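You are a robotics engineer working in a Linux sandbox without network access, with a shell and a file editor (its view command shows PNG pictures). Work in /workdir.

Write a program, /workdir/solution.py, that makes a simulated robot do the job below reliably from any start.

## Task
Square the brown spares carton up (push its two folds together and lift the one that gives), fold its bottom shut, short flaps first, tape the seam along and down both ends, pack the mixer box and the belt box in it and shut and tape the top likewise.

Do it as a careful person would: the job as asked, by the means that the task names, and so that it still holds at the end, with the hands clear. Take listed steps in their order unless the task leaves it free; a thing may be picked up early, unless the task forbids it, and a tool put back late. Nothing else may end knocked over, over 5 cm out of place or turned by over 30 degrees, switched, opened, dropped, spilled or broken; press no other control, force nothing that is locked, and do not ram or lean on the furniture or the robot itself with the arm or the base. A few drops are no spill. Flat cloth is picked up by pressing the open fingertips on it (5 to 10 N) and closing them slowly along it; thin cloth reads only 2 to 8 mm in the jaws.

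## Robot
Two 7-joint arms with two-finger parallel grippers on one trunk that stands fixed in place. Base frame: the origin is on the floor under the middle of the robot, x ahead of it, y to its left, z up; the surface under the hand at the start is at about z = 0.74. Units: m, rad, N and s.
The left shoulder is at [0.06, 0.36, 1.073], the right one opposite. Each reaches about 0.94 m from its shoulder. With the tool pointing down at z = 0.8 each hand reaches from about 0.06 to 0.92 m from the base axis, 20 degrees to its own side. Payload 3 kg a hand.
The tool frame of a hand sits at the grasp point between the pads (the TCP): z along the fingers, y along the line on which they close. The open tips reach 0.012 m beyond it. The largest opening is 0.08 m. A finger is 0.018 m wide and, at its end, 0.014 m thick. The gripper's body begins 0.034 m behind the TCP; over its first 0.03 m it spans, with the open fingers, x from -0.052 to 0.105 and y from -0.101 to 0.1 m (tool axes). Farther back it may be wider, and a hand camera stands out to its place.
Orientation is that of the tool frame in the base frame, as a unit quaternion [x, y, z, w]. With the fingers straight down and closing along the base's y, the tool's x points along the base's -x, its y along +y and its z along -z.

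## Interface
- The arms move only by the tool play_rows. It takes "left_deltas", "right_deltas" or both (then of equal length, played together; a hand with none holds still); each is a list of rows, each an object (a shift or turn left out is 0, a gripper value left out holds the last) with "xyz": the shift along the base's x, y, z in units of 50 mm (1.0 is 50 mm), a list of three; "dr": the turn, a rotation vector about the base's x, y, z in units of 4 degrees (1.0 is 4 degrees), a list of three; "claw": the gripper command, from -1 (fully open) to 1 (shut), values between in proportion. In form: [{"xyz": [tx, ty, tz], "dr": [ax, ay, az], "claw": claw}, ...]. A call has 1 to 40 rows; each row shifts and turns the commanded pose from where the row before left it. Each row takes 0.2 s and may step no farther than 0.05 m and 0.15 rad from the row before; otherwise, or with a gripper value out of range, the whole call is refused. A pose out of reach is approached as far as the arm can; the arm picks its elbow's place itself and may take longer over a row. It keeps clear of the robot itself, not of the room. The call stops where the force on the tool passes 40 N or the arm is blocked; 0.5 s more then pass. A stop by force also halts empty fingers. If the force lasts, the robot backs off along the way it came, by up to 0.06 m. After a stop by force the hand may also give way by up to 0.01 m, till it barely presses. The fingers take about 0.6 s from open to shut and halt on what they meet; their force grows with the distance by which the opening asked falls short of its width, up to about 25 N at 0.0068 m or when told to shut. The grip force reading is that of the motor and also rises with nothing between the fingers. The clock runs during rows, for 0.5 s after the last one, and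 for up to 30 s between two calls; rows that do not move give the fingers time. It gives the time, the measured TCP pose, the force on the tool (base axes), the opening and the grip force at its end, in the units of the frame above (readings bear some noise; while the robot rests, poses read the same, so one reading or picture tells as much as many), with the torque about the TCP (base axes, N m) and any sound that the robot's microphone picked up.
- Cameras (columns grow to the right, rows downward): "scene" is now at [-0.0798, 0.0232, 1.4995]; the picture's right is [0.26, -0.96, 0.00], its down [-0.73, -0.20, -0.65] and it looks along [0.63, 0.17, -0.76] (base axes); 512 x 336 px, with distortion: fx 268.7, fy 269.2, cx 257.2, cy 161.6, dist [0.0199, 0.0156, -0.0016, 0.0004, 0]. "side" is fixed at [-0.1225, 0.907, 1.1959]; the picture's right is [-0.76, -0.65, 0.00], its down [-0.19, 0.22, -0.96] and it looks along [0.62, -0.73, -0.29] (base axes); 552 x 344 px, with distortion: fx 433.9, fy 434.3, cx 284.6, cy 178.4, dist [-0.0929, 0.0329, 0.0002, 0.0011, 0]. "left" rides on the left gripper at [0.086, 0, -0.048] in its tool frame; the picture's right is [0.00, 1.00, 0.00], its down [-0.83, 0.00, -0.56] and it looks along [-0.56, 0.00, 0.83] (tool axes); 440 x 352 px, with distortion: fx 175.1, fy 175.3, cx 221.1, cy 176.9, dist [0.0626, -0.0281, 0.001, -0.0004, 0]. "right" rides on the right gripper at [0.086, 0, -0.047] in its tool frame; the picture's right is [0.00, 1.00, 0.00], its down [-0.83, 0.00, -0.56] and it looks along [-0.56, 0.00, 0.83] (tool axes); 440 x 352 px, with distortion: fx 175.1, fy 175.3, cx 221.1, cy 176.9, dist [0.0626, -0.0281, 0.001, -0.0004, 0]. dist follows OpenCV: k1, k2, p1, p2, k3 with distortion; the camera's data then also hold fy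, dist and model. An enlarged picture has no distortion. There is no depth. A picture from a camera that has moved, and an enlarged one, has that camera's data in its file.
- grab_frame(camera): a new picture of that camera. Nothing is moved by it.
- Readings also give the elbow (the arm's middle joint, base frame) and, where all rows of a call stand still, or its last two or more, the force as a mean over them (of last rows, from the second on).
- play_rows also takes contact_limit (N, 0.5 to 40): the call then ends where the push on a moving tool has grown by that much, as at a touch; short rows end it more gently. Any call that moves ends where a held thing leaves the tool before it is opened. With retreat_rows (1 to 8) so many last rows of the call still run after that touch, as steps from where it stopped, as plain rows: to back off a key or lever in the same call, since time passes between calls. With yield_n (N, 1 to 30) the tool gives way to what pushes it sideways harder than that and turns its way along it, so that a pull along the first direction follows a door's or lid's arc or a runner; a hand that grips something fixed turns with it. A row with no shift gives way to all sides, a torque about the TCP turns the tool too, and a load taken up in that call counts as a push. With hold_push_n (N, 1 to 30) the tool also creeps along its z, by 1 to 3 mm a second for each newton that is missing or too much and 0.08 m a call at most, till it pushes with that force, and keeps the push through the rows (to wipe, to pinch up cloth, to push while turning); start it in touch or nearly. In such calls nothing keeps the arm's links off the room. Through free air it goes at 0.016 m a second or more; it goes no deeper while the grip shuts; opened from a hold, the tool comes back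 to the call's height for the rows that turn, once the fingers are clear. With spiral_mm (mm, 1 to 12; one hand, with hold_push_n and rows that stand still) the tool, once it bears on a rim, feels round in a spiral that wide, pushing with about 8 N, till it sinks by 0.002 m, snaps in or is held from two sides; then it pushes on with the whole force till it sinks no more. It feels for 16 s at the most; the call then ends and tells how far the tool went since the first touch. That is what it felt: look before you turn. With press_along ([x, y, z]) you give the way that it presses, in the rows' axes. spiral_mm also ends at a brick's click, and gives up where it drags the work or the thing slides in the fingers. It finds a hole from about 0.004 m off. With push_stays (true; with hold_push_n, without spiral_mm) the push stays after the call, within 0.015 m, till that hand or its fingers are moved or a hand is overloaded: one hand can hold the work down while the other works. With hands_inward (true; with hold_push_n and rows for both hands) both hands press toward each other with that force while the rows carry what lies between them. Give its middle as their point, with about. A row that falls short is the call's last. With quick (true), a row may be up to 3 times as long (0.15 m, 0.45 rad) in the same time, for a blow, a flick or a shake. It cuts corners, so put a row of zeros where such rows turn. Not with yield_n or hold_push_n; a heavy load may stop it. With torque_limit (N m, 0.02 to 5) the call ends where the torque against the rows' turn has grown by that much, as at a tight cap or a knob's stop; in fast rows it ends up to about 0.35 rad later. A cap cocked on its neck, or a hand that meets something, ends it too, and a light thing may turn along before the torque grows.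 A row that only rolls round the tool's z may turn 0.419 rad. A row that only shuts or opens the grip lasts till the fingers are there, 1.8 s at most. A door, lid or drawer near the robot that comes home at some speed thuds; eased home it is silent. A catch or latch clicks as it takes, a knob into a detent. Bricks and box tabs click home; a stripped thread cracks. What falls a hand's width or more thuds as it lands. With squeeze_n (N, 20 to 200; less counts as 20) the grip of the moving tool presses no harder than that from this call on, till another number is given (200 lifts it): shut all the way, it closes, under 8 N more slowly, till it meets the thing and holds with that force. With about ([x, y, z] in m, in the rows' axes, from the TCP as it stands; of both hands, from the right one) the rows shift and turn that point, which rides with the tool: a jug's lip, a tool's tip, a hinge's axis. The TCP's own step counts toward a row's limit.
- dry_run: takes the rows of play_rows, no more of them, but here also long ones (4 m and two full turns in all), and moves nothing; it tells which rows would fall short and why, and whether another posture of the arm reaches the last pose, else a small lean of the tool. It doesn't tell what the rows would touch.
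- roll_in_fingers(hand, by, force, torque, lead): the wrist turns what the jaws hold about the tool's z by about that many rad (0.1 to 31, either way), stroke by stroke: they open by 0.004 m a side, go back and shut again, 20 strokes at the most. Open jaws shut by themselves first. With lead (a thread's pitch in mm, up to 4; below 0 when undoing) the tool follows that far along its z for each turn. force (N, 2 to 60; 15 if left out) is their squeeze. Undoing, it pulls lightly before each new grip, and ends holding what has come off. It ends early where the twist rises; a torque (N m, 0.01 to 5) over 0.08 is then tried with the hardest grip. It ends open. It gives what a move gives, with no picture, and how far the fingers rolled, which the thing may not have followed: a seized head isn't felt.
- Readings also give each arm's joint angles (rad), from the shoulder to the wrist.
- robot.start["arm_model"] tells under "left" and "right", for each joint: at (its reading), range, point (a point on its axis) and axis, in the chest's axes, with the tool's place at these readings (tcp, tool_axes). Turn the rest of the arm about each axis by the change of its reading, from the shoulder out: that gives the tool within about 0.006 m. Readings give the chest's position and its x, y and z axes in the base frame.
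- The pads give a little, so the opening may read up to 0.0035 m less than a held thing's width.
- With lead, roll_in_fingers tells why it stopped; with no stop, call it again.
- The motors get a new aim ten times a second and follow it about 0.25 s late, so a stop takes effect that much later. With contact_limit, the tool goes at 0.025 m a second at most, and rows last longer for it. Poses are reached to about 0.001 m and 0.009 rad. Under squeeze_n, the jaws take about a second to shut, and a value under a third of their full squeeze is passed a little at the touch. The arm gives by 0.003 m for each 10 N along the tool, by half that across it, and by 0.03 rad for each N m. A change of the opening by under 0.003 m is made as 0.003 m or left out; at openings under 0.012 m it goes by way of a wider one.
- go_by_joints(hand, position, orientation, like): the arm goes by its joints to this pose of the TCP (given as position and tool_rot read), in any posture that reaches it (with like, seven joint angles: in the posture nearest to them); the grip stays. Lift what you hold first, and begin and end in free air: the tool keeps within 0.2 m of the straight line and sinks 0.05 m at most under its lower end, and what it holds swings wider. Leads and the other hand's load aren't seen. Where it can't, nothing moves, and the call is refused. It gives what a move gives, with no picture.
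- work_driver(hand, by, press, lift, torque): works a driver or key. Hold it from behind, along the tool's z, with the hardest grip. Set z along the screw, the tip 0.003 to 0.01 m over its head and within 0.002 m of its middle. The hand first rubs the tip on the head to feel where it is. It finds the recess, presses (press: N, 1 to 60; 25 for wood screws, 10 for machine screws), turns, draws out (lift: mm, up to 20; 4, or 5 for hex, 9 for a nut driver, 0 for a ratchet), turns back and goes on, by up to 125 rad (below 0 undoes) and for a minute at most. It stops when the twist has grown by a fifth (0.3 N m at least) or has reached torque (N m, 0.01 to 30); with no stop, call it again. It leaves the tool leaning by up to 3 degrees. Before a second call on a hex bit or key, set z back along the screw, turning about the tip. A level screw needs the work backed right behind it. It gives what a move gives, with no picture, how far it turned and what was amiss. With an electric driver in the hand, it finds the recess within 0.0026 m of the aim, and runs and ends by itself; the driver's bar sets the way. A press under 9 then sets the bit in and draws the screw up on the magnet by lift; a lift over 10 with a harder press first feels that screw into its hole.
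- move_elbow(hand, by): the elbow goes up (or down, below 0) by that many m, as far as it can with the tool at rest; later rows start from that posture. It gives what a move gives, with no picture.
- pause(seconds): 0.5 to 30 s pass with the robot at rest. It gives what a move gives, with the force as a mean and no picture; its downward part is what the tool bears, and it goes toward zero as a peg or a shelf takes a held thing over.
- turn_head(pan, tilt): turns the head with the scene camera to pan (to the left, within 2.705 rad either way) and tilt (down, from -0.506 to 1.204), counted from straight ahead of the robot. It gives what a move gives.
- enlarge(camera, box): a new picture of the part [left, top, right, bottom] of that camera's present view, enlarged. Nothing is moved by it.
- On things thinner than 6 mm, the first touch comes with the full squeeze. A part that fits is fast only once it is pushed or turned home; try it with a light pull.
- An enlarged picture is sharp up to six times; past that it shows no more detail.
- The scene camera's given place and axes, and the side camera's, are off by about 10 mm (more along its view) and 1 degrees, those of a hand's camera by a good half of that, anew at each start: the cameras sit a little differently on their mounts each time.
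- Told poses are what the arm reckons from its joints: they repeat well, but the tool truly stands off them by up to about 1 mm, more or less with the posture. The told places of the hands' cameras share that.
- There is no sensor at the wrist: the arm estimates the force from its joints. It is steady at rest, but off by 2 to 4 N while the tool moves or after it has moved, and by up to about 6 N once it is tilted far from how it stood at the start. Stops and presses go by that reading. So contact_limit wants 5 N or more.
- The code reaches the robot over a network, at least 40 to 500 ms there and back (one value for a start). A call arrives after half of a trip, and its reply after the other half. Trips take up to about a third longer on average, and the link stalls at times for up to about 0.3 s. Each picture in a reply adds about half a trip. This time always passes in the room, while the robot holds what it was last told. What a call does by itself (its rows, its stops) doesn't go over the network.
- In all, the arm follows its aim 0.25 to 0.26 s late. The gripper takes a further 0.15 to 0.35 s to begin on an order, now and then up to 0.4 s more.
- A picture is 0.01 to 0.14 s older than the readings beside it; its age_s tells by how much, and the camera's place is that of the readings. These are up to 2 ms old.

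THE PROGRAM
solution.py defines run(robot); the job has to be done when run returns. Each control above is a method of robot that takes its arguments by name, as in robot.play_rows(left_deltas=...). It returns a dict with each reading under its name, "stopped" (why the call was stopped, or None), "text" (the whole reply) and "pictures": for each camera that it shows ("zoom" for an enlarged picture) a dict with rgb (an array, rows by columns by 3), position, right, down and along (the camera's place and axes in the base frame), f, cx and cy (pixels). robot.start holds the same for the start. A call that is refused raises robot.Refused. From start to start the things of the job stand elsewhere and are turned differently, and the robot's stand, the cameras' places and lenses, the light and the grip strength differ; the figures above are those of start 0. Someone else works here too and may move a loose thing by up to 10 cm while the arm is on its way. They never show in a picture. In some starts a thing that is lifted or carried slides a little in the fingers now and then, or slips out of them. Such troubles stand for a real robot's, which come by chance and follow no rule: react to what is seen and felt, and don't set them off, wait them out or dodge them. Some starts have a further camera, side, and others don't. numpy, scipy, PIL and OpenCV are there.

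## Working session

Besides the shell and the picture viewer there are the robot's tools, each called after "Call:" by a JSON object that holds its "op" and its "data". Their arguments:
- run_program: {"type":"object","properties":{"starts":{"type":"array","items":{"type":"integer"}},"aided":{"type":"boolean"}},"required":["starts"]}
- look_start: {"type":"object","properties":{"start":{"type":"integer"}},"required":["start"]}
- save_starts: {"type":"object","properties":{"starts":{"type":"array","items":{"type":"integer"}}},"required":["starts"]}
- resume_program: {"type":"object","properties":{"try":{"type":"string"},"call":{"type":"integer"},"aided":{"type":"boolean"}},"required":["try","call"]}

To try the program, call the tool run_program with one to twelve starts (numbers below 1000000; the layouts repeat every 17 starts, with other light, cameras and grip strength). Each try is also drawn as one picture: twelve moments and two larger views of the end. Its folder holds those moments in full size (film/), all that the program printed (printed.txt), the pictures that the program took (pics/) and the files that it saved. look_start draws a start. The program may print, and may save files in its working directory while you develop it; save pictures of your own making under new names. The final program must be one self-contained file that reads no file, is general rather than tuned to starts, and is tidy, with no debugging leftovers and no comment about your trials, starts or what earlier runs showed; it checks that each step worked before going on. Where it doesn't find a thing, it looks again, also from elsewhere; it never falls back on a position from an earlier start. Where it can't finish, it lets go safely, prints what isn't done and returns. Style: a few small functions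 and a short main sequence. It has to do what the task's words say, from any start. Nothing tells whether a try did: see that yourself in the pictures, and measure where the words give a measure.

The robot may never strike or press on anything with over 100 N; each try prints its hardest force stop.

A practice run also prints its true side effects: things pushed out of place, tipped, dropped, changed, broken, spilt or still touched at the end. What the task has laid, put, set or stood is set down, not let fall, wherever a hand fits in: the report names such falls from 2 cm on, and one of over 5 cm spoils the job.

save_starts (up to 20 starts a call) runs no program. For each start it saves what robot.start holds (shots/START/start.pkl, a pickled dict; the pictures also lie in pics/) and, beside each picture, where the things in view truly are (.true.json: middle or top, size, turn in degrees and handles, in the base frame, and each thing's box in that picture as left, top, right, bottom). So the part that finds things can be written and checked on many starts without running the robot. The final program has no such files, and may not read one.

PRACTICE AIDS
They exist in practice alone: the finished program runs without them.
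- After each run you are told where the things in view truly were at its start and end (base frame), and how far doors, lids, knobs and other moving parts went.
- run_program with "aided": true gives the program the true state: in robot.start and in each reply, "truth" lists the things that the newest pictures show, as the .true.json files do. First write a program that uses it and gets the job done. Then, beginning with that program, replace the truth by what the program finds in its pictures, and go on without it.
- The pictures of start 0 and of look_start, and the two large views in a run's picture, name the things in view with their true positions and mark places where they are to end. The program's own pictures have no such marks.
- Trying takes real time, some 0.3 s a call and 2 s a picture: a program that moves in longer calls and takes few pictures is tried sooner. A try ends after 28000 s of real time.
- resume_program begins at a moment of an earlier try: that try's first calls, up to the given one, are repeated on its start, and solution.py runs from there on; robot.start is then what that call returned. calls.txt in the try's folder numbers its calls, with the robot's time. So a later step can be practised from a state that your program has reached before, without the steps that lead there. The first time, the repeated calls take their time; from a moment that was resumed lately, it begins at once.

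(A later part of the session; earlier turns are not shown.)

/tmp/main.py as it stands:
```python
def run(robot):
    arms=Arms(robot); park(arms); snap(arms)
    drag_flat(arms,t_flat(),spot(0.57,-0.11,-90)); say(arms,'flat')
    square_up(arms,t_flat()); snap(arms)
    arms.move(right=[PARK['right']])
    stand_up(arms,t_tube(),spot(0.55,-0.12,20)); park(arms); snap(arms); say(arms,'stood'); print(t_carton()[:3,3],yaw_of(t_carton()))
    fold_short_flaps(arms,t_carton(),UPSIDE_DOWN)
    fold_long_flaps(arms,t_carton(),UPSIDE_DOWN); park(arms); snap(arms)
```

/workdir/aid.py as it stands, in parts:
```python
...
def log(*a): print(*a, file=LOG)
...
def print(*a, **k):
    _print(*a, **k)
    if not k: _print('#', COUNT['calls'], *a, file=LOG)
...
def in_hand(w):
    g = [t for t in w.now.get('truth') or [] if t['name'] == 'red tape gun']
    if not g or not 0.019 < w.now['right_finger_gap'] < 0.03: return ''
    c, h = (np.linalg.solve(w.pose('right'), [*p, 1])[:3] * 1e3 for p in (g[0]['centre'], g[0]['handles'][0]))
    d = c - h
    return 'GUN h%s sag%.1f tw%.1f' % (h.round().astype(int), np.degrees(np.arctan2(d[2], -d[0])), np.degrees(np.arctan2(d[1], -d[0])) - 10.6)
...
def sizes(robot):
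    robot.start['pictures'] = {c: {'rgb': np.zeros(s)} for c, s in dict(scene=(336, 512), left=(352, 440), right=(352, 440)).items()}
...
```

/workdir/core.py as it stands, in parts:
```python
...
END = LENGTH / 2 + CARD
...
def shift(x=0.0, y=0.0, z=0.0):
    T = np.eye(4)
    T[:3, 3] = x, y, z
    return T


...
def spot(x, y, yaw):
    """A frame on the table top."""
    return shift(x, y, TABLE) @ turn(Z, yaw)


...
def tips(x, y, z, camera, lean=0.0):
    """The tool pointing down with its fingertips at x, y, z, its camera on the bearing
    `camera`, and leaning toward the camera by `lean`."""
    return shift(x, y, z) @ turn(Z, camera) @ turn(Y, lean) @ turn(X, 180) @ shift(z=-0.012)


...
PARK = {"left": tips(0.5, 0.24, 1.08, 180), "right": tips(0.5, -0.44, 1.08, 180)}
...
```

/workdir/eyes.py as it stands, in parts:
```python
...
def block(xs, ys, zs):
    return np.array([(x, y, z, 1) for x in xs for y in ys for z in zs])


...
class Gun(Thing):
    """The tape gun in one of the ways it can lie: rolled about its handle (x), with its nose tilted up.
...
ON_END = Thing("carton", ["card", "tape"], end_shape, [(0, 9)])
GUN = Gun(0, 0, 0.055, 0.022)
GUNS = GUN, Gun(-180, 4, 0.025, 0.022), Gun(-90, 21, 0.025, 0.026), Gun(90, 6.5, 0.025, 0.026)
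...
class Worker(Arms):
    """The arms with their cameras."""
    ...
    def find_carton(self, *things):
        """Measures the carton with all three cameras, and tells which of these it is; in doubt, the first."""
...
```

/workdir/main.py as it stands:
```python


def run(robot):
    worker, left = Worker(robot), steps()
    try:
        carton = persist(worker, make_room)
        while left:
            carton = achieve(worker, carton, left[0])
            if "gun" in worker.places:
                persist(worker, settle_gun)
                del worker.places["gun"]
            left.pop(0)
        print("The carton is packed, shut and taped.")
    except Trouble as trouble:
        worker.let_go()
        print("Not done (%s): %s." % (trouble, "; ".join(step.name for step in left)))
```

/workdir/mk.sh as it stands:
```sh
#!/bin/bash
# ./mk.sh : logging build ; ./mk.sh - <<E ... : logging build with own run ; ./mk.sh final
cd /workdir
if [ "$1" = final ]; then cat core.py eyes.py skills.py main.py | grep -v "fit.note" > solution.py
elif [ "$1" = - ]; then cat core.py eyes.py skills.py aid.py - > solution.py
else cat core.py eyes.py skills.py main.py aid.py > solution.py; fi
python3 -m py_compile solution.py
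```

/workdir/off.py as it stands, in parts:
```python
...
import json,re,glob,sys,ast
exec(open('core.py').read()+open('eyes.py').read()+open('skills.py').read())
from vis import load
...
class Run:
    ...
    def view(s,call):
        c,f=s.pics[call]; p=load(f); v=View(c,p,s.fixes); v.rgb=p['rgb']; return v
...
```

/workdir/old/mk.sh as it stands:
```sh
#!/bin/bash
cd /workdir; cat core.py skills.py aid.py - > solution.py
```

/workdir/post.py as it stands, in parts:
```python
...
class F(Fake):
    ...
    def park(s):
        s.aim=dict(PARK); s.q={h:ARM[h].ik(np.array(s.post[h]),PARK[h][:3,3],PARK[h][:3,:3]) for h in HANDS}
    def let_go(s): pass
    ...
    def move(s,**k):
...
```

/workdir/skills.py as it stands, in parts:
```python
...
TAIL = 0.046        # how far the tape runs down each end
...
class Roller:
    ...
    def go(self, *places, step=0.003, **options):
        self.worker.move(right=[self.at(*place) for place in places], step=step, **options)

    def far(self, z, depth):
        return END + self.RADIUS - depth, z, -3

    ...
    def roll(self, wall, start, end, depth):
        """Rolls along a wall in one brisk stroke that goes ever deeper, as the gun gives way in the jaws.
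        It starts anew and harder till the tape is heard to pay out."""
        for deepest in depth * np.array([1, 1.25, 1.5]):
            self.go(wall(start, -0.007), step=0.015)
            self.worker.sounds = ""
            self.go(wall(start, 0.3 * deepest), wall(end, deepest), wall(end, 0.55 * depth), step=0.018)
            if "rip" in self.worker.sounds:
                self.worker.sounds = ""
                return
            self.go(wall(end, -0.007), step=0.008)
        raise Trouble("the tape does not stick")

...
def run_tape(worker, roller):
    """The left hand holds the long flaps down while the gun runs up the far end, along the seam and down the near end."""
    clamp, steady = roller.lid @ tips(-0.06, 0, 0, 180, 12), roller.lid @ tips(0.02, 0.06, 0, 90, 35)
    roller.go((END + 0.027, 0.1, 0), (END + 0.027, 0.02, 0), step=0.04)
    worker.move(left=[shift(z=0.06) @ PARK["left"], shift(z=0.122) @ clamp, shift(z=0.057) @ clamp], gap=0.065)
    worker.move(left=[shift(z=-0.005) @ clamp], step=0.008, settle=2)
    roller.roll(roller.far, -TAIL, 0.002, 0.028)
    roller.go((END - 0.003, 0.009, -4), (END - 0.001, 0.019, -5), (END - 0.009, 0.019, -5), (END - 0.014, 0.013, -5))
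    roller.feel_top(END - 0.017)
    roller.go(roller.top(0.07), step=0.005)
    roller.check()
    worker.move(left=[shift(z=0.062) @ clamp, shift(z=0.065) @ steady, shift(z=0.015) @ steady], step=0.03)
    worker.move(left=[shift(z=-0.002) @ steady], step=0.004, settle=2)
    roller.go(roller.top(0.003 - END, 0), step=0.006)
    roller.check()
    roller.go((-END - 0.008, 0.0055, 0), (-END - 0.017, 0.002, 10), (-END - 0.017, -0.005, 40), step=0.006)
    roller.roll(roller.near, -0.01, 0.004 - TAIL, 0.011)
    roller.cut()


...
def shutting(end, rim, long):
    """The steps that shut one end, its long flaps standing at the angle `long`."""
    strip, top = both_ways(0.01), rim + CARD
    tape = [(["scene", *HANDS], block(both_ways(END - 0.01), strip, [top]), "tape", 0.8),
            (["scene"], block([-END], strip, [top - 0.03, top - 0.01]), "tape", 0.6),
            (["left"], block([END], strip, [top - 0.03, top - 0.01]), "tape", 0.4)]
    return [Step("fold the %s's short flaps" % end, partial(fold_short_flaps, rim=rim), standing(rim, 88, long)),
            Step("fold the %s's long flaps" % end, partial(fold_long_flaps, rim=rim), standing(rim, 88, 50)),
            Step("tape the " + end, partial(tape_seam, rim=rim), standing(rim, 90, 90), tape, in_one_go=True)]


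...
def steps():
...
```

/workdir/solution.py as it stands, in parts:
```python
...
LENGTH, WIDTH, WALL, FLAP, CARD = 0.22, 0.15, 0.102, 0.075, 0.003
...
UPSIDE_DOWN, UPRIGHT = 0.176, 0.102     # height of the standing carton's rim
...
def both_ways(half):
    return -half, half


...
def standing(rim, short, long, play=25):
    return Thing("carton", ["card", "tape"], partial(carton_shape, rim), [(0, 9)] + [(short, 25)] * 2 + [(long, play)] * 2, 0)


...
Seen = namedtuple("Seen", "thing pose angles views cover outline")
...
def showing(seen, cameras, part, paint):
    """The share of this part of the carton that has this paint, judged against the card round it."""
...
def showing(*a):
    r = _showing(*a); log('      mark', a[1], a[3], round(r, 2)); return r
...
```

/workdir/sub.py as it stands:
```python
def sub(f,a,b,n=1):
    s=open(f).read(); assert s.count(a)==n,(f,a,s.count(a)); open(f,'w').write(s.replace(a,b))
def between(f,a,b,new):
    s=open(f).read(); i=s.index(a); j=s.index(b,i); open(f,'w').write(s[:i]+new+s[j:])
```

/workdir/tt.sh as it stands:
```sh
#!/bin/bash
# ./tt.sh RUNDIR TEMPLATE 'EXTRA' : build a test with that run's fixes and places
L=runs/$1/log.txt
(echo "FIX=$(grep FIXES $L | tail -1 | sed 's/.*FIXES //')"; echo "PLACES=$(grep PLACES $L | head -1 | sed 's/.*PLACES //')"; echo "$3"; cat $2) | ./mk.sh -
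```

```bash
cd /workdir
python3 - <<'E'
from sub import sub
sub('eyes.py','GUN = Gun(0, 0, 0.055, 0.022)','GUN = Gun(0, 0, 0.061, 0.022)')
E
cat > walltest3.txt <<'E'
K = [0]
def run_tape(worker, r):
    w = worker
    clamp = r.lid @ tips(-0.06, 0, 0, 180, 12)
    r.go((END + 0.027, 0.1, 0), (END + 0.027, 0.02, 0), step=0.04)
    worker.move(left=[shift(z=0.06) @ PARK["left"], shift(z=0.122) @ clamp, shift(z=0.057) @ clamp], gap=0.065)
    worker.move(left=[shift(z=-0.005) @ clamp], step=0.008, settle=2)
    for i in range(M):
        lean, d0, z1, d1, step = TRIALS[(i + K[0]) % len(TRIALS)]
        far = lambda z, d: (END + r.RADIUS - d, z, lean)
        r.go(far(-TAIL, -0.007), step=0.03)
        h = in_hand(w); w.sounds = ''
        r.go(far(-TAIL, d0), far(z1, d1), far(z1, 0.008), step=step)
        log('---', lean, d0, z1, d1, step, 'rip' in w.sounds, h)
        if 'rip' in w.sounds: r.go(far(z1, -0.017), (END + 0.027, 0.12, 0), step=0.04)
        else: r.go(far(z1, -0.007), step=0.03)
    r.go((END + 0.027, 0.12, 0), step=0.04)
    K[0] += 1
def run(robot):
    sizes(robot); w = Worker(robot)
    w.fixes.update({c: np.array(v) for c, v in FIX.items()}); w.places.update({k: spot(*v) for k, v in PLACES.items()})
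    w.park(); step = steps()[STEP]
    carton = w.find_carton(steps()[STEP - 1].result)
    for i in range(N):
        try: step.action(w, carton); print('taped')
        except Trouble as t: print('Trouble:', t); w.let_go()
        carton = w.find_carton(step.result, carton.thing)
E
./tt.sh 086_start101 walltest3.txt 'STEP=4; N=5; M=10; TRIALS=[(-3,.0084,-.03,.015,.018),(6,.0084,-.03,.015,.018),(-3,.0084,-.022,.018,.027),(6,.0084,-.022,.018,.027),(11,.0084,-.022,.018,.027)]'
```

```text
(no output)
```

Call:
{"op": "resume_program", "data": {"try": "086_start101", "call": 127, "aided": true}}

```text
start 101: the program ran to its end; ended at 919 s after 355 calls; force stops 0; side effects: none; picture: runs/095_start101/film.png
truly, at the start (base frame, m): brown spares carton middle [0.428, -0.118, 0.742], turned -111.0 degrees; mixer box middle [0.328, 0.16, 0.759], turned -162.0 degrees; brown spares carton inside top [0.387, -0.102, 0.818], turned -111.0 degrees; belt box middle [0.546, 0.086, 0.757], turned -157.0 degrees; brown spares carton back top flap middle [0.458, -0.29, 0.751], turned to 0.0 degrees (shut 90.0, open 0.0); invoice binder middle [0.84, 0.33, 0.865], turned -90.0 degrees; brown spares carton back wall middle [0.375, -0.258, 0.751], turned to 178.0 degrees (shut 90.0, open 0.0); brown spares carton front top flap middle [0.511, -0.149, 0.742], turned to 0.0 degrees (shut 90.0, open 0.0); brown spares carton left top flap middle [0.52, -0.115, 0.748], turned to 0.0 degrees (shut 90.0, open 0.0); red tape gun middle [0.408, -0.504, 0.769], turned 22.0 degrees; brown spares carton left wall middle [0.441, -0.085, 0.748], turned to 2.0 degrees (shut 90.0, open 0.0); leaflet middle [0.844, -0.114, 0.873], turned -89.0 degrees;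 brown spares carton left bottom flap middle [0.361, -0.055, 0.748], turned to 0.0 degrees (shut 90.0, open 0.0); brown spares carton back bottom flap middle [0.292, -0.227, 0.751], turned to 0.0 degrees (shut 90.0, open 0.0); brown spares carton front bottom flap middle [0.345, -0.086, 0.742], turned to 0.0 degrees (shut 90.0, open 0.0)
truly, at the end (base frame, m): brown spares carton middle [0.576, -0.183, 0.866], turned 22.0 degrees; mixer box middle [0.399, 0.241, 0.759], turned 90.0 degrees; brown spares carton inside top [0.547, -0.111, 0.911], turned 22.0 degrees; belt box middle [0.539, 0.241, 0.757], turned -90.0 degrees; brown spares carton front bottom flap middle [0.564, -0.154, 0.94], turned to 53.3 degrees (shut 90.0, open 0.0); red tape gun middle [0.417, -0.499, 0.769], turned 22.0 degrees; brown spares carton back bottom flap middle [0.536, -0.066, 0.94], turned to 53.3 degrees (shut 90.0, open 0.0); brown spares carton left bottom flap middle [0.482, -0.139, 0.913], turned to 90.0 degrees (shut 90.0, open 0.0); brown spares carton back wall middle [0.524, -0.038, 0.866], turned to 92.6 degrees (shut 90.0, open 0.0); brown spares carton left wall middle [0.446, -0.152, 0.866], turned to 87.4 degrees (shut 90.0, open 0.0); brown spares carton right bottom flap middle [0.618, -0.081, 0.913], turned to 90.0 degrees (shut 90.0, open 0.0); brown spares carton right wall middle [0.654, -0.068, 0.866], turned to 87.4 degrees (shut 90.0, open 0.0); brown spares carton front top flap middle [0.576, -0.182, 0.778], turned to 0.2 degrees (shut 90.0, open 0.0); invoice binder middle [0.84, 0.33, 0.865], turned -90.0 degrees; brown spares carton back top flap middle [0.525, -0.039, 0.778], turned to 1.6 degrees (shut 90.0, open 0.0); brown spares carton left top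 flap middle [0.446, -0.152, 0.782], turned to 0.2 degrees (shut 90.0, open 0.0)
truly, parts that move: brown spares carton back top flap turns from 90 (shut) to 0 (open) degrees: 0 at the start, 0 to 1.8 on the way, 1.6 at the end; brown spares carton back wall turns from 90 (shut) to 0 (open) degrees: 178 at the start, 90.7 to 178 on the way, 92.6 at the end; brown spares carton front top flap turns from 90 (shut) to 0 (open) degrees: 0 at the start, 0 to 2.1 on the way, 0.2 at the end; brown spares carton left top flap turns from 90 (shut) to 0 (open) degrees: 0 at the start, 0 to 0.3 on the way, 0.2 at the end; brown spares carton left wall turns from 90 (shut) to 0 (open) degrees: 2 at the start, 2 to 89.3 on the way, 87.4 at the end; brown spares carton left bottom flap turns from 90 (shut) to 0 (open) degrees: 0 at the start, 0 to 90.3 on the way, 90 at the end; brown spares carton back bottom flap turns from 90 (shut) to 0 (open) degrees: 0 at the start, 0 to 90.3 on the way, 53.3 at the end; brown spares carton front bottom flap turns from 90 (shut) to 0 (open) degrees: 0 at the start, 0 to 90.3 on the way, 53.3 at the end
taped
taped
taped
taped
taped
```

```bash
cd /workdir && grep -E "^---" runs/095_start101/log.txt | sed -E 's/GUN h\[ *([0-9-]+).*/\1/' | awk '{k=$2" "$4" "$5; r[k]=r[k]" "$8 substr($7,1,1)} END{for(k in r) print k, ":", r[k]}' | sort; grep -E "^---" runs/095_start101/log.txt | sed -E 's/GUN h\[ *([0-9-]+).*/\1/' | awk '{printf "%s/%s:%s%s ", $2,$4,$8,substr($7,1,1); if (NR%10==0) print ""}'; grep -E "pick:|grip:" runs/095_start101/log.txt | cut -c1-130 | head -9
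```

```text
-3 -0.022 0.018 :  59T 55T 61T 54F 61F 56F 56T 51F 59T 54F
-3 -0.03 0.015 :  62T 56F 57T 51F 57T 51F 59F 53T 61F 56F
11 -0.022 0.018 :  58T 53T 58T 52T 59T 52T 61T 54T 62T 57T
6 -0.022 0.018 :  59T 54F 59T 53T 60T 53T 61T 56T 58F 53T
6 -0.03 0.015 :  61T 55F 61T 55T 56T 50T 58T 52T 59T 55F
-3/-0.03:62T 6/-0.03:61T -3/-0.022:59T 6/-0.022:59T 11/-0.022:58T -3/-0.03:56F 6/-0.03:55F -3/-0.022:55T 6/-0.022:54F 11/-0.022:53T 
6/-0.03:61T -3/-0.022:61T 6/-0.022:59T 11/-0.022:58T -3/-0.03:57T 6/-0.03:55T -3/-0.022:54F 6/-0.022:53T 11/-0.022:52T -3/-0.03:51F 
-3/-0.022:61F 6/-0.022:60T 11/-0.022:59T -3/-0.03:57T 6/-0.03:56T -3/-0.022:56F 6/-0.022:53T 11/-0.022:52T -3/-0.03:51F 6/-0.03:50T 
6/-0.022:61T 11/-0.022:61T -3/-0.03:59F 6/-0.03:58T -3/-0.022:56T 6/-0.022:56T 11/-0.022:54T -3/-0.03:53T 6/-0.03:52T -3/-0.022:51F 
11/-0.022:62T -3/-0.03:61F 6/-0.03:59T -3/-0.022:59T 6/-0.022:58F 11/-0.022:57T -3/-0.03:56F 6/-0.03:55F -3/-0.022:54F 6/-0.022:53T 
29 pick:569  t340 R[ 0.382 -0.53   0.84 ] F[-2  0 -2] g80.0  |  Bb=53 fbf=53 lbf=90 lw=87 rbf=90 [0.58, -0.182, 0.866] y22 t90  
31 pick:571  t344 R[ 0.384 -0.531  0.767] F[-1  0  0] g80.0  |  Bb=53 fbf=53 lbf=90 lw=87 rbf=90 [0.58, -0.182, 0.866] y22 t90  
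32 grip:156  t346 R[ 0.384 -0.531  0.767] F[-1  1  0] g22.0  | GUN h[62  0 -2] sag0.1 tw0.5 Bb=53 fbf=53 lbf=90 lw=87 rbf=90 [0.58
92 pick:569  t451 R[ 0.391 -0.527  0.841] F[-3  0 -2] g79.6  |  Bb=53 Bt=1 fbf=53 lbf=90 lw=87 rbf=90 [0.576, -0.182, 0.866] y22 t
94 pick:571  t455 R[ 0.393 -0.527  0.767] F[-3  0 -1] g79.6  |  Bb=53 Bt=1 fbf=53 lbf=90 lw=87 rbf=90 [0.576, -0.182, 0.866] y22 t
95 grip:156  t457 R[ 0.393 -0.527  0.767] F[-3  0 -1] g22.0  | GUN h[62  0 -2] sag0.0 tw-0.8 Bb=53 Bt=1 fbf=53 lbf=90 lw=87 rbf=90
155 pick:569  t564 R[ 0.394 -0.526  0.84 ] F[-2 -1  0] g79.4  |  Bb=53 Bt=1 fbf=53 lbf=90 lw=87 rbf=90 [0.572, -0.182, 0.866] y23 
157 pick:571  t568 R[ 0.397 -0.526  0.767] F[-1  0 -1] g79.4  |  Bb=53 Bt=1 fbf=53 lbf=90 lw=87 rbf=90 [0.572, -0.182, 0.866] y23 
158 grip:156  t569 R[ 0.397 -0.526  0.767] F[-1  0 -1] g22.0  | GUN h[61  0 -2] sag-0.0 tw-0.3 Bb=53 Bt=1 fbf=53 lbf=90 lw=87 rbf=
```

```bash
cd /workdir
python3 - <<'E'
from sub import sub
sub('skills.py','return END + self.RADIUS - depth, z, -3','return END + self.RADIUS - depth, z, 11')
sub('skills.py','wall(end, 0.55 * depth), step=0.018)','wall(end, 0.55 * depth), step=0.028)')
sub('skills.py','roller.roll(roller.far, -TAIL, 0.002, 0.028)','roller.roll(roller.far, -0.002 - TAIL, -0.002, 0.028)')
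sub('skills.py','roller.go((END - 0.003, 0.009, -4), (END - 0.001, 0.019, -5), (END - 0.009, 0.019, -5)','roller.go((END - 0.003, 0.007, 8), (END - 0.001, 0.018, 2), (END - 0.009, 0.019, -3)')
sub('main.py','block([-END], strip, [top - 0.03, top - 0.01]), "tape", 0.6)','block([-END], strip, [top - 0.036, top - 0.022]), "tape", 0.6)')
sub('main.py','block([END], strip, [top - 0.03, top - 0.01]), "tape", 0.4)','block([END], strip, [top - 0.04, top - 0.028]), "tape", 0.5)')
E
cat post.py | head -50; cat off.py | head -40
```

```text
"""offline: margins of every step for several park postures"""
import reach as RR
from reach import *
from multiprocessing import Pool
exec(open('main.py').read(),RR.__dict__)
RR.handle_line=lambda w: np.zeros(2)
class F(Fake):
    def __init__(s,post):
        s.post=post; s.el={h:9 for h in HANDS}; s.now={'right_finger_gap':0.022}; Fake.__init__(s)
    def park(s):
        s.aim=dict(PARK); s.q={h:ARM[h].ik(np.array(s.post[h]),PARK[h][:3,3],PARK[h][:3,:3]) for h in HANDS}
    def let_go(s): pass
    def release(s,*a): pass
    def attempt(s,f,*a,**k): f(*a,**k)
    def find_carton(s,*t): return s.next
    def move(s,**k):
        P={h:k[h] for h in HANDS if h in k}; s.n+=1
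        for i in range(max(map(len,P.values()))):
            for h in P:
                T=P[h][min(i,len(P[h])-1)]; a=ARM[h]; s.aim[h]=T
                if s.worst[h][0]<-0.5: continue
                s.q[h]=q=a.follow(s.q[h],[(T[:3,3],T[:3,:3])],null=0.01)[0]
                m=np.minimum(q-a.lim[:,0],a.lim[:,1]-q); p,_,J,_=a.fk(q); v=m.min() if np.linalg.norm(p-T[:3,3])<0.002 else -9
                if v<s.worst[h][0]: s.worst[h]=(max(v,-9),m.argmin()+1,s.n)
                s.el[h]=min(s.el[h],np.hypot(J[3][0]+0.08,J[3][1]))
            C=[chain(h,s.q[h]) for h in HANDS]; s.d=min(s.d,(np.linalg.norm(C[0][:,None]-C[1][None],axis=2).min(),s.n))
        s.Q.append(dict(s.q))
def noop(*a,**k): pass
RR.Roller.check=noop; RR.Roller.feel_top=lambda s,x: s.go(s.top(x))
def roll(s,wall,start,end,depths):
    s.go(wall(start,-0.007),wall(start,.3*depths),wall(end,depths))
RR.Roller.roll=roll; RR.Roller.cut=lambda s: s.go(s.near(0.004-TAIL,.008,52),s.near(0.004-TAIL,.006,38))
def job(arg):
    name,post,(x,y,fy)=arg; w=F(post); w.places['carton']=O=spot(x,y,-10); fx=min(.55,x+.065); T=spot(min(0.555,x+0.05),y,np.interp(x,[.46,.505],[26,22]))
    w.things={GUN:spot(.55,y-.36,15),MIXER:spot(.36,fy+.37,90),BELT:spot(.72,fy+.37,90)}
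    st=lambda rim,a,b,P: seen(standing(rim,a,b),P)
    if name=='square': RR.square_up(w,seen(RR.FLAT,spot(fx,fy,-90)))
    if name=='swing1': RR.swing_up(w,seen(RR.TUBE,spot(fx,fy+.075,-90)),-10,0)
    if name=='shortB': RR.fold_short_flaps(w,st(.176,0,0,O),.176)
    if name=='longB': RR.fold_long_flaps(w,st(.176,88,0,O),.176)
    if name=='shuntB': RR.shunt(w,st(.176,88,50,O),.176,T)
    w.things={RR.GUN:spot(.55,y-.36,15),RR.MIXER:spot(.36,fy+.37,90),RR.BELT:spot(.72,fy+.37,90)}
    if name=='tapeB': RR.tape_seam(w,st(.176,88,50,T),.176)
    if name=='lay': RR.lay_on_end(w,st(.176,90,90,T))
    if name=='swing2': RR.swing_up(w,seen(RR.ON_END,T@turn(Z,-90)),-100,20)
    if name=='spread': RR.spread_long_flaps(w,st(.102,0,0,O))
    if name=='mixer': RR.pack(w,st(.102,0,-58,O),RR.MIXER,.006)
    if name=='belt': RR.pack(w,st(.102,0,-58,O),RR.BELT,.044)
    if name=='shortT': RR.fold_short_flaps(w,st(.102,0,-58,O),.102)
    if name=='longT': RR.fold_long_flaps(w,st(.102,88,-58,O),.102)
"""offline helpers: views of a run by call number"""
import json,re,glob,sys,ast
exec(open('core.py').read()+open('eyes.py').read()+open('skills.py').read())
from vis import load
from mont import mont
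np.set_printoptions(precision=3,suppress=True,linewidth=200)
class Run:
    def __init__(s,d,fixes=None):
        s.d=sorted(glob.glob('runs/%s*'%d))[0]; s.log=open(s.d+'/log.txt').read()
        f=re.findall(r'FIXES (\{.*\})',s.log); s.fixes={k:np.array(v) for k,v in (fixes or ast.literal_eval(f[-1])).items()}
        calls=[(int(a),b) for a,b in re.findall(r'^(\d+) +pic (\w+)',s.log,re.M)][1:]
        s.pics=dict(zip([c for c,_ in calls],zip([b for _,b in calls],sorted(glob.glob(s.d+'/pics/*_zoom.png')))))
    def view(s,call):
        c,f=s.pics[call]; p=load(f); v=View(c,p,s.fixes); v.rgb=p['rgb']; return v
def show(th,V,g):
    r=fit(th,V,g); P,a=fit.last; print(th.name,th.usual,'OK' if r else 'NO',P[:2,3],round(yaw_of(P),1),a.round(),fit.note); return r
def draw(v,parts=None,P=None,paints=('card','tape'),k=1.5):
    im=cv2.resize(v.rgb[...,::-1],None,fx=k,fy=k).copy()
    if parts is not None:
        for h in v.hulls(parts,P): cv2.polylines(im,[np.int32((h*k+(k-1)/2)*16)],True,(0,255,0),1,cv2.LINE_AA,4)
    e=v.edges(paints); e=e[0] if isinstance(e,tuple) else e
    for q in e: cv2.circle(im,(int(q[0]*k+k/2),int(q[1]*k+k/2)),0,(0,0,255),-1)
    return im
def pad(ims,w=660,h=530):
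    out=[]
    for im in ims:
        s=min(w/im.shape[1],h/im.shape[0]); im=cv2.resize(im,None,fx=s,fy=s,interpolation=cv2.INTER_AREA); o=np.zeros((h,w,3),np.uint8); o[:im.shape[0],:im.shape[1]]=im[:h,:w]; out.append(o)
    return outTraceback (most recent call last):
  File "<stdin>", line 6, in <module>
  File "/workdir/sub.py", line 2, in sub
    s=open(f).read(); assert s.count(a)==n,(f,a,s.count(a)); open(f,'w').write(s.replace(a,b))
                             ^^^^^^^^^^^^^
AssertionError: ('main.py', 'block([-END], strip, [top - 0.03, top - 0.01]), "tape", 0.6)', 0)
```

```bash
cd /workdir && python3 - <<'E'
from sub import sub
sub('skills.py','block([-END], strip, [top - 0.03, top - 0.01]), "tape", 0.6)','block([-END], strip, [top - 0.036, top - 0.022]), "tape", 0.6)')
sub('skills.py','block([END], strip, [top - 0.03, top - 0.01]), "tape", 0.4)','block([END], strip, [top - 0.04, top - 0.028]), "tape", 0.5)')
E
sed -n 50,80p post.py; (time python3 post.py "[(.39,-.24)]") 2>&1 | tail -22 | cut -c1-220
cat > tails.py <<'E'
"""offline: tape share down both ends, by depth, for each look that was followed by marks"""
from off import *
def tails(d, fixes=None):
    R=Run(d,fixes); L=R.log.split('\n'); out=[]
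    for i,l in enumerate(L):
        if "mark ['scene', 'left', 'right'] tape" not in l: continue
        pics=[int(x.split()[0]) for x in L[:i] if re.match(r'\d+ +pic',x)][-3:]
        m=[re.search(r'OK \[\s*(\S+)\s+(\S+)\s*\] (\S+) \[\s*(.*?)\]',x) for x in L[i-3:i] if 'fit carton' in x and ' OK ' in x]
        m=max(m,key=lambda m:int(m[4].split()[-1])); pose=spot(*map(float,m.groups()[:3]))
        step=[x for x in L[:i] if x.startswith('=====')]; rim=UPRIGHT if step and 'top' in step[-1] else UPSIDE_DOWN
        S=Seen(standing(rim,90,90),pose,0,[R.view(c) for c in pics],0,0); top=rim+CARD
        f=lambda cam,x:' '.join('%2d'%min(99,100*showing(S,[cam],block([x],both_ways(.01),[top-z-.004,top-z+.004]),'tape')) for z in (.014,.024,.034,.044,.054))
        print(R.d[5:],'top' if rim==UPRIGHT else 'bot','near',f('scene',-END),'| far',f('left',END),pics)
if __name__=='__main__':
    for d in sys.argv[1:]:
        for p in sorted(glob.glob('runs/%s*'%d)):
            try: tails(p[5:])
            except IndexError: tails(p[5:],ast.literal_eval(re.search(r'FIX=(.*)',open(p+'/solution.py').read())[1]))
E
python3 tails.py 093 091_start69
```

```text
    if name=='longT': RR.fold_long_flaps(w,st(.102,88,-58,O),.102)
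    if name=='shuntT': RR.shunt(w,st(.102,88,50,O),.102,T)
    if name=='tapeT': RR.tape_seam(w,st(.102,88,50,T),.102)
    return w.worst,w.el,w.d
NAMES='square swing1 shortB longB shuntB tapeB lay swing2 spread mixer belt shortT longT shuntT tapeT'.split()
PLACES=[(.46,-.11,-.13),(.5,-.11,-.13),(.555,-.11,-.13),(.555,-.0585,.02)]
def posture(l,r): return {'left':[l,-0.3,0.25-l,2.33,0.1,1.1,0.2],'right':[r,-0.32,-0.18-r,2.36,0,1.1,-0.17]}
if __name__=='__main__':
    P=eval(sys.argv[1]); names=sys.argv[2:] or NAMES
    with Pool() as pool:
        for name in names:
            line=''
            for l,r in P:
                R=pool.map(job,[(name,posture(l,r),p) for p in PLACES])
                line+=' | '+' '.join('%5.2fj%d e%.2f'%(*min(w[h] for w,_,_ in R)[:2],min(e[h] for _,e,_ in R)) if R[0][0][h][0]<9 else '      -      ' for h in HANDS)+' d%.2f'%min(d for _,_,d in R)[0]
            print('%-7s'%name+line,flush=True)
  File "<string>", line 960, in settle_gun
  File "/workdir/reach.py", line 37, in find_gun
    def find_gun(s): return seen(s.gun,s.things[s.gun])
                                 ^^^^^
AttributeError: 'F' object has no attribute 'gun'
"""

The above exception was the direct cause of the following exception:

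Traceback (most recent call last):
  File "/workdir/post.py", line 63, in <module>
    R=pool.map(job,[(name,posture(l,r),p) for p in PLACES])
AttributeError: 'F' object has no attribute 'gun'

real	0m2.755s
user	0m2.111s
sys	0m0.297s
093_start101 bot near 99 99 99 99 99 | far 99 43  0  0  0 [69, 71, 72]
093_start101 bot near 99 99 99 99 99 | far 99 46  0  0  0 [117, 119, 120]
093_start101 bot near 99 99 99 99 99 | far 99 60  0  0  0 [165, 167, 168]
093_start101 bot near 99 99 99 99 99 | far 99 99 99 99 99 [213, 215, 216]
093_start101 bot near 99 99 99 99 99 | far 99 99 99 99 99 [261, 263, 264]
093_start101 bot near 99 99 99 99 99 | far 99 99 99 99 99 [309, 311, 312]
091_start69 bot near 99 99 99 99 99 | far 99 99 99 99 99 [168, 170, 171]
091_start69 top near 99 99 99 99 99 | far 99 99 99 99 99 [345, 347, 348]
```

```bash
cd /workdir && sed -i 's/s.post=post; s.el/s.gun=RR.GUN; s.post=post; s.el/' post.py && python3 post.py "[(.39,-.24)]" tapeB tapeT 2>&1 | tail -5 | cut -c1-220; sed -i 's/- depth, z, 11/- depth, z, -3/' skills.py; python3 post.py "[(.39,-.24)]" tapeB tapeT 2>&1 | tail -5 | cut -c1-220;  sed -i 's/return END + self.RADIUS - depth, z, -3/return END + self.RADIUS - depth, z, 11/' skills.py; grep -n "z, 11" skills.py; cat fliptest.txt
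```

```text
tapeB   |  0.39j7 e0.35  0.18j4 e0.36 d0.15
tapeT   |  0.32j7 e0.35  0.23j4 e0.38 d0.16
tapeB   |  0.39j7 e0.35  0.18j4 e0.36 d0.15
tapeT   |  0.32j7 e0.35  0.23j4 e0.38 d0.16
300:        return END + self.RADIUS - depth, z, 11

def flip(w):
    home = settle_gun(w)
    pick(w, "right", GUN, home, GUN_HOLD, HANDLE)
    right = tips(0.53, -0.36, TABLE + 0.21, 120, -70)
    left = right @ shift(0.098) @ turn(Y, -90)
    w.move(right=[raised(w.aim["right"], 0.27), tips(0.55, -0.38, TABLE + 0.27, 120), right], step=0.02, swing=0.08)
    w.move(left=[left @ shift(z=-0.07), left], gap=0.08, step=0.025, settle=2)
    w.grip("left", HANDLE); w.release("right")
    w.move(right=[right @ shift(z=-0.09)])
    w.move(left=[left @ turn(Z, angle) for angle in (90, 180)], swing=0.1)
    w.move(right=[right @ shift(0.025, 0, z) for z in (-0.07, 0)], step=0.02, settle=2)
    w.grip("right", HANDLE)
    w.taken_at["right"] = home @ turn(Z, 20) @ tips(GRIP_AT - 0.025, 0, 0.008, 180, 4)
    w.release("left")
    w.move(left=[shift(0, y) @ left @ shift(z=-0.07) @ turn(Z, angle) for y, angle in ((0, 180), (0.15, 90))] + [PARK["left"]])
    w.let_go()
    return home
def run(robot):
    sizes(robot); w = Worker(robot)
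    w.fixes.update({c: np.array(v) for c, v in FIX.items()})
    w.places['carton'] = spot(*PLACE)
    try:
        w.park()
        home = flip(w)
        log('--- flipped')
        w.call('play_rows', right_deltas=[{'claw': -1}], squeeze_n=25)
        w.places['gun'] = home
        persist(w, settle_gun)
        log('--- settled')
    except Trouble as t: print('GAVE UP', t)
```

```bash
cd /workdir && ./mk.sh && cat sm.sh marks.sh
```

```text
#!/bin/bash
# ./sm.sh RUN : one summary per start
for d in runs/$1*; do echo "== $d: $(grep -c '^[0-9]' $d/log.txt) calls; steps $(grep -c ===== $d/log.txt)"; grep -E '^# |=====' $d/log.txt | awk '/^=====/{s=$0; sub(/ after call.*/,"",s); sub(/===== /,"",s); next} {print "  [" s "] " substr($0,1,150)}' | head -${2:-8}; done
#!/bin/bash
for d in runs/$1*; do echo "${d#runs/} g$(grep -m1 'handle slope' $d/log.txt | sed 's/.*grip //') roll$(grep -c ' roll:' $d/log.txt): $(grep -E 'mark' $d/log.txt | sed -E "s/.*mark \['scene', 'left', 'right'\] tape/T/; s/.*mark \['scene'\] tape/N/; s/.*mark \['left'\] tape/F/; s/.*mark .*(teal|purple)/\1/" | tr '\n' ' ')"; done
```

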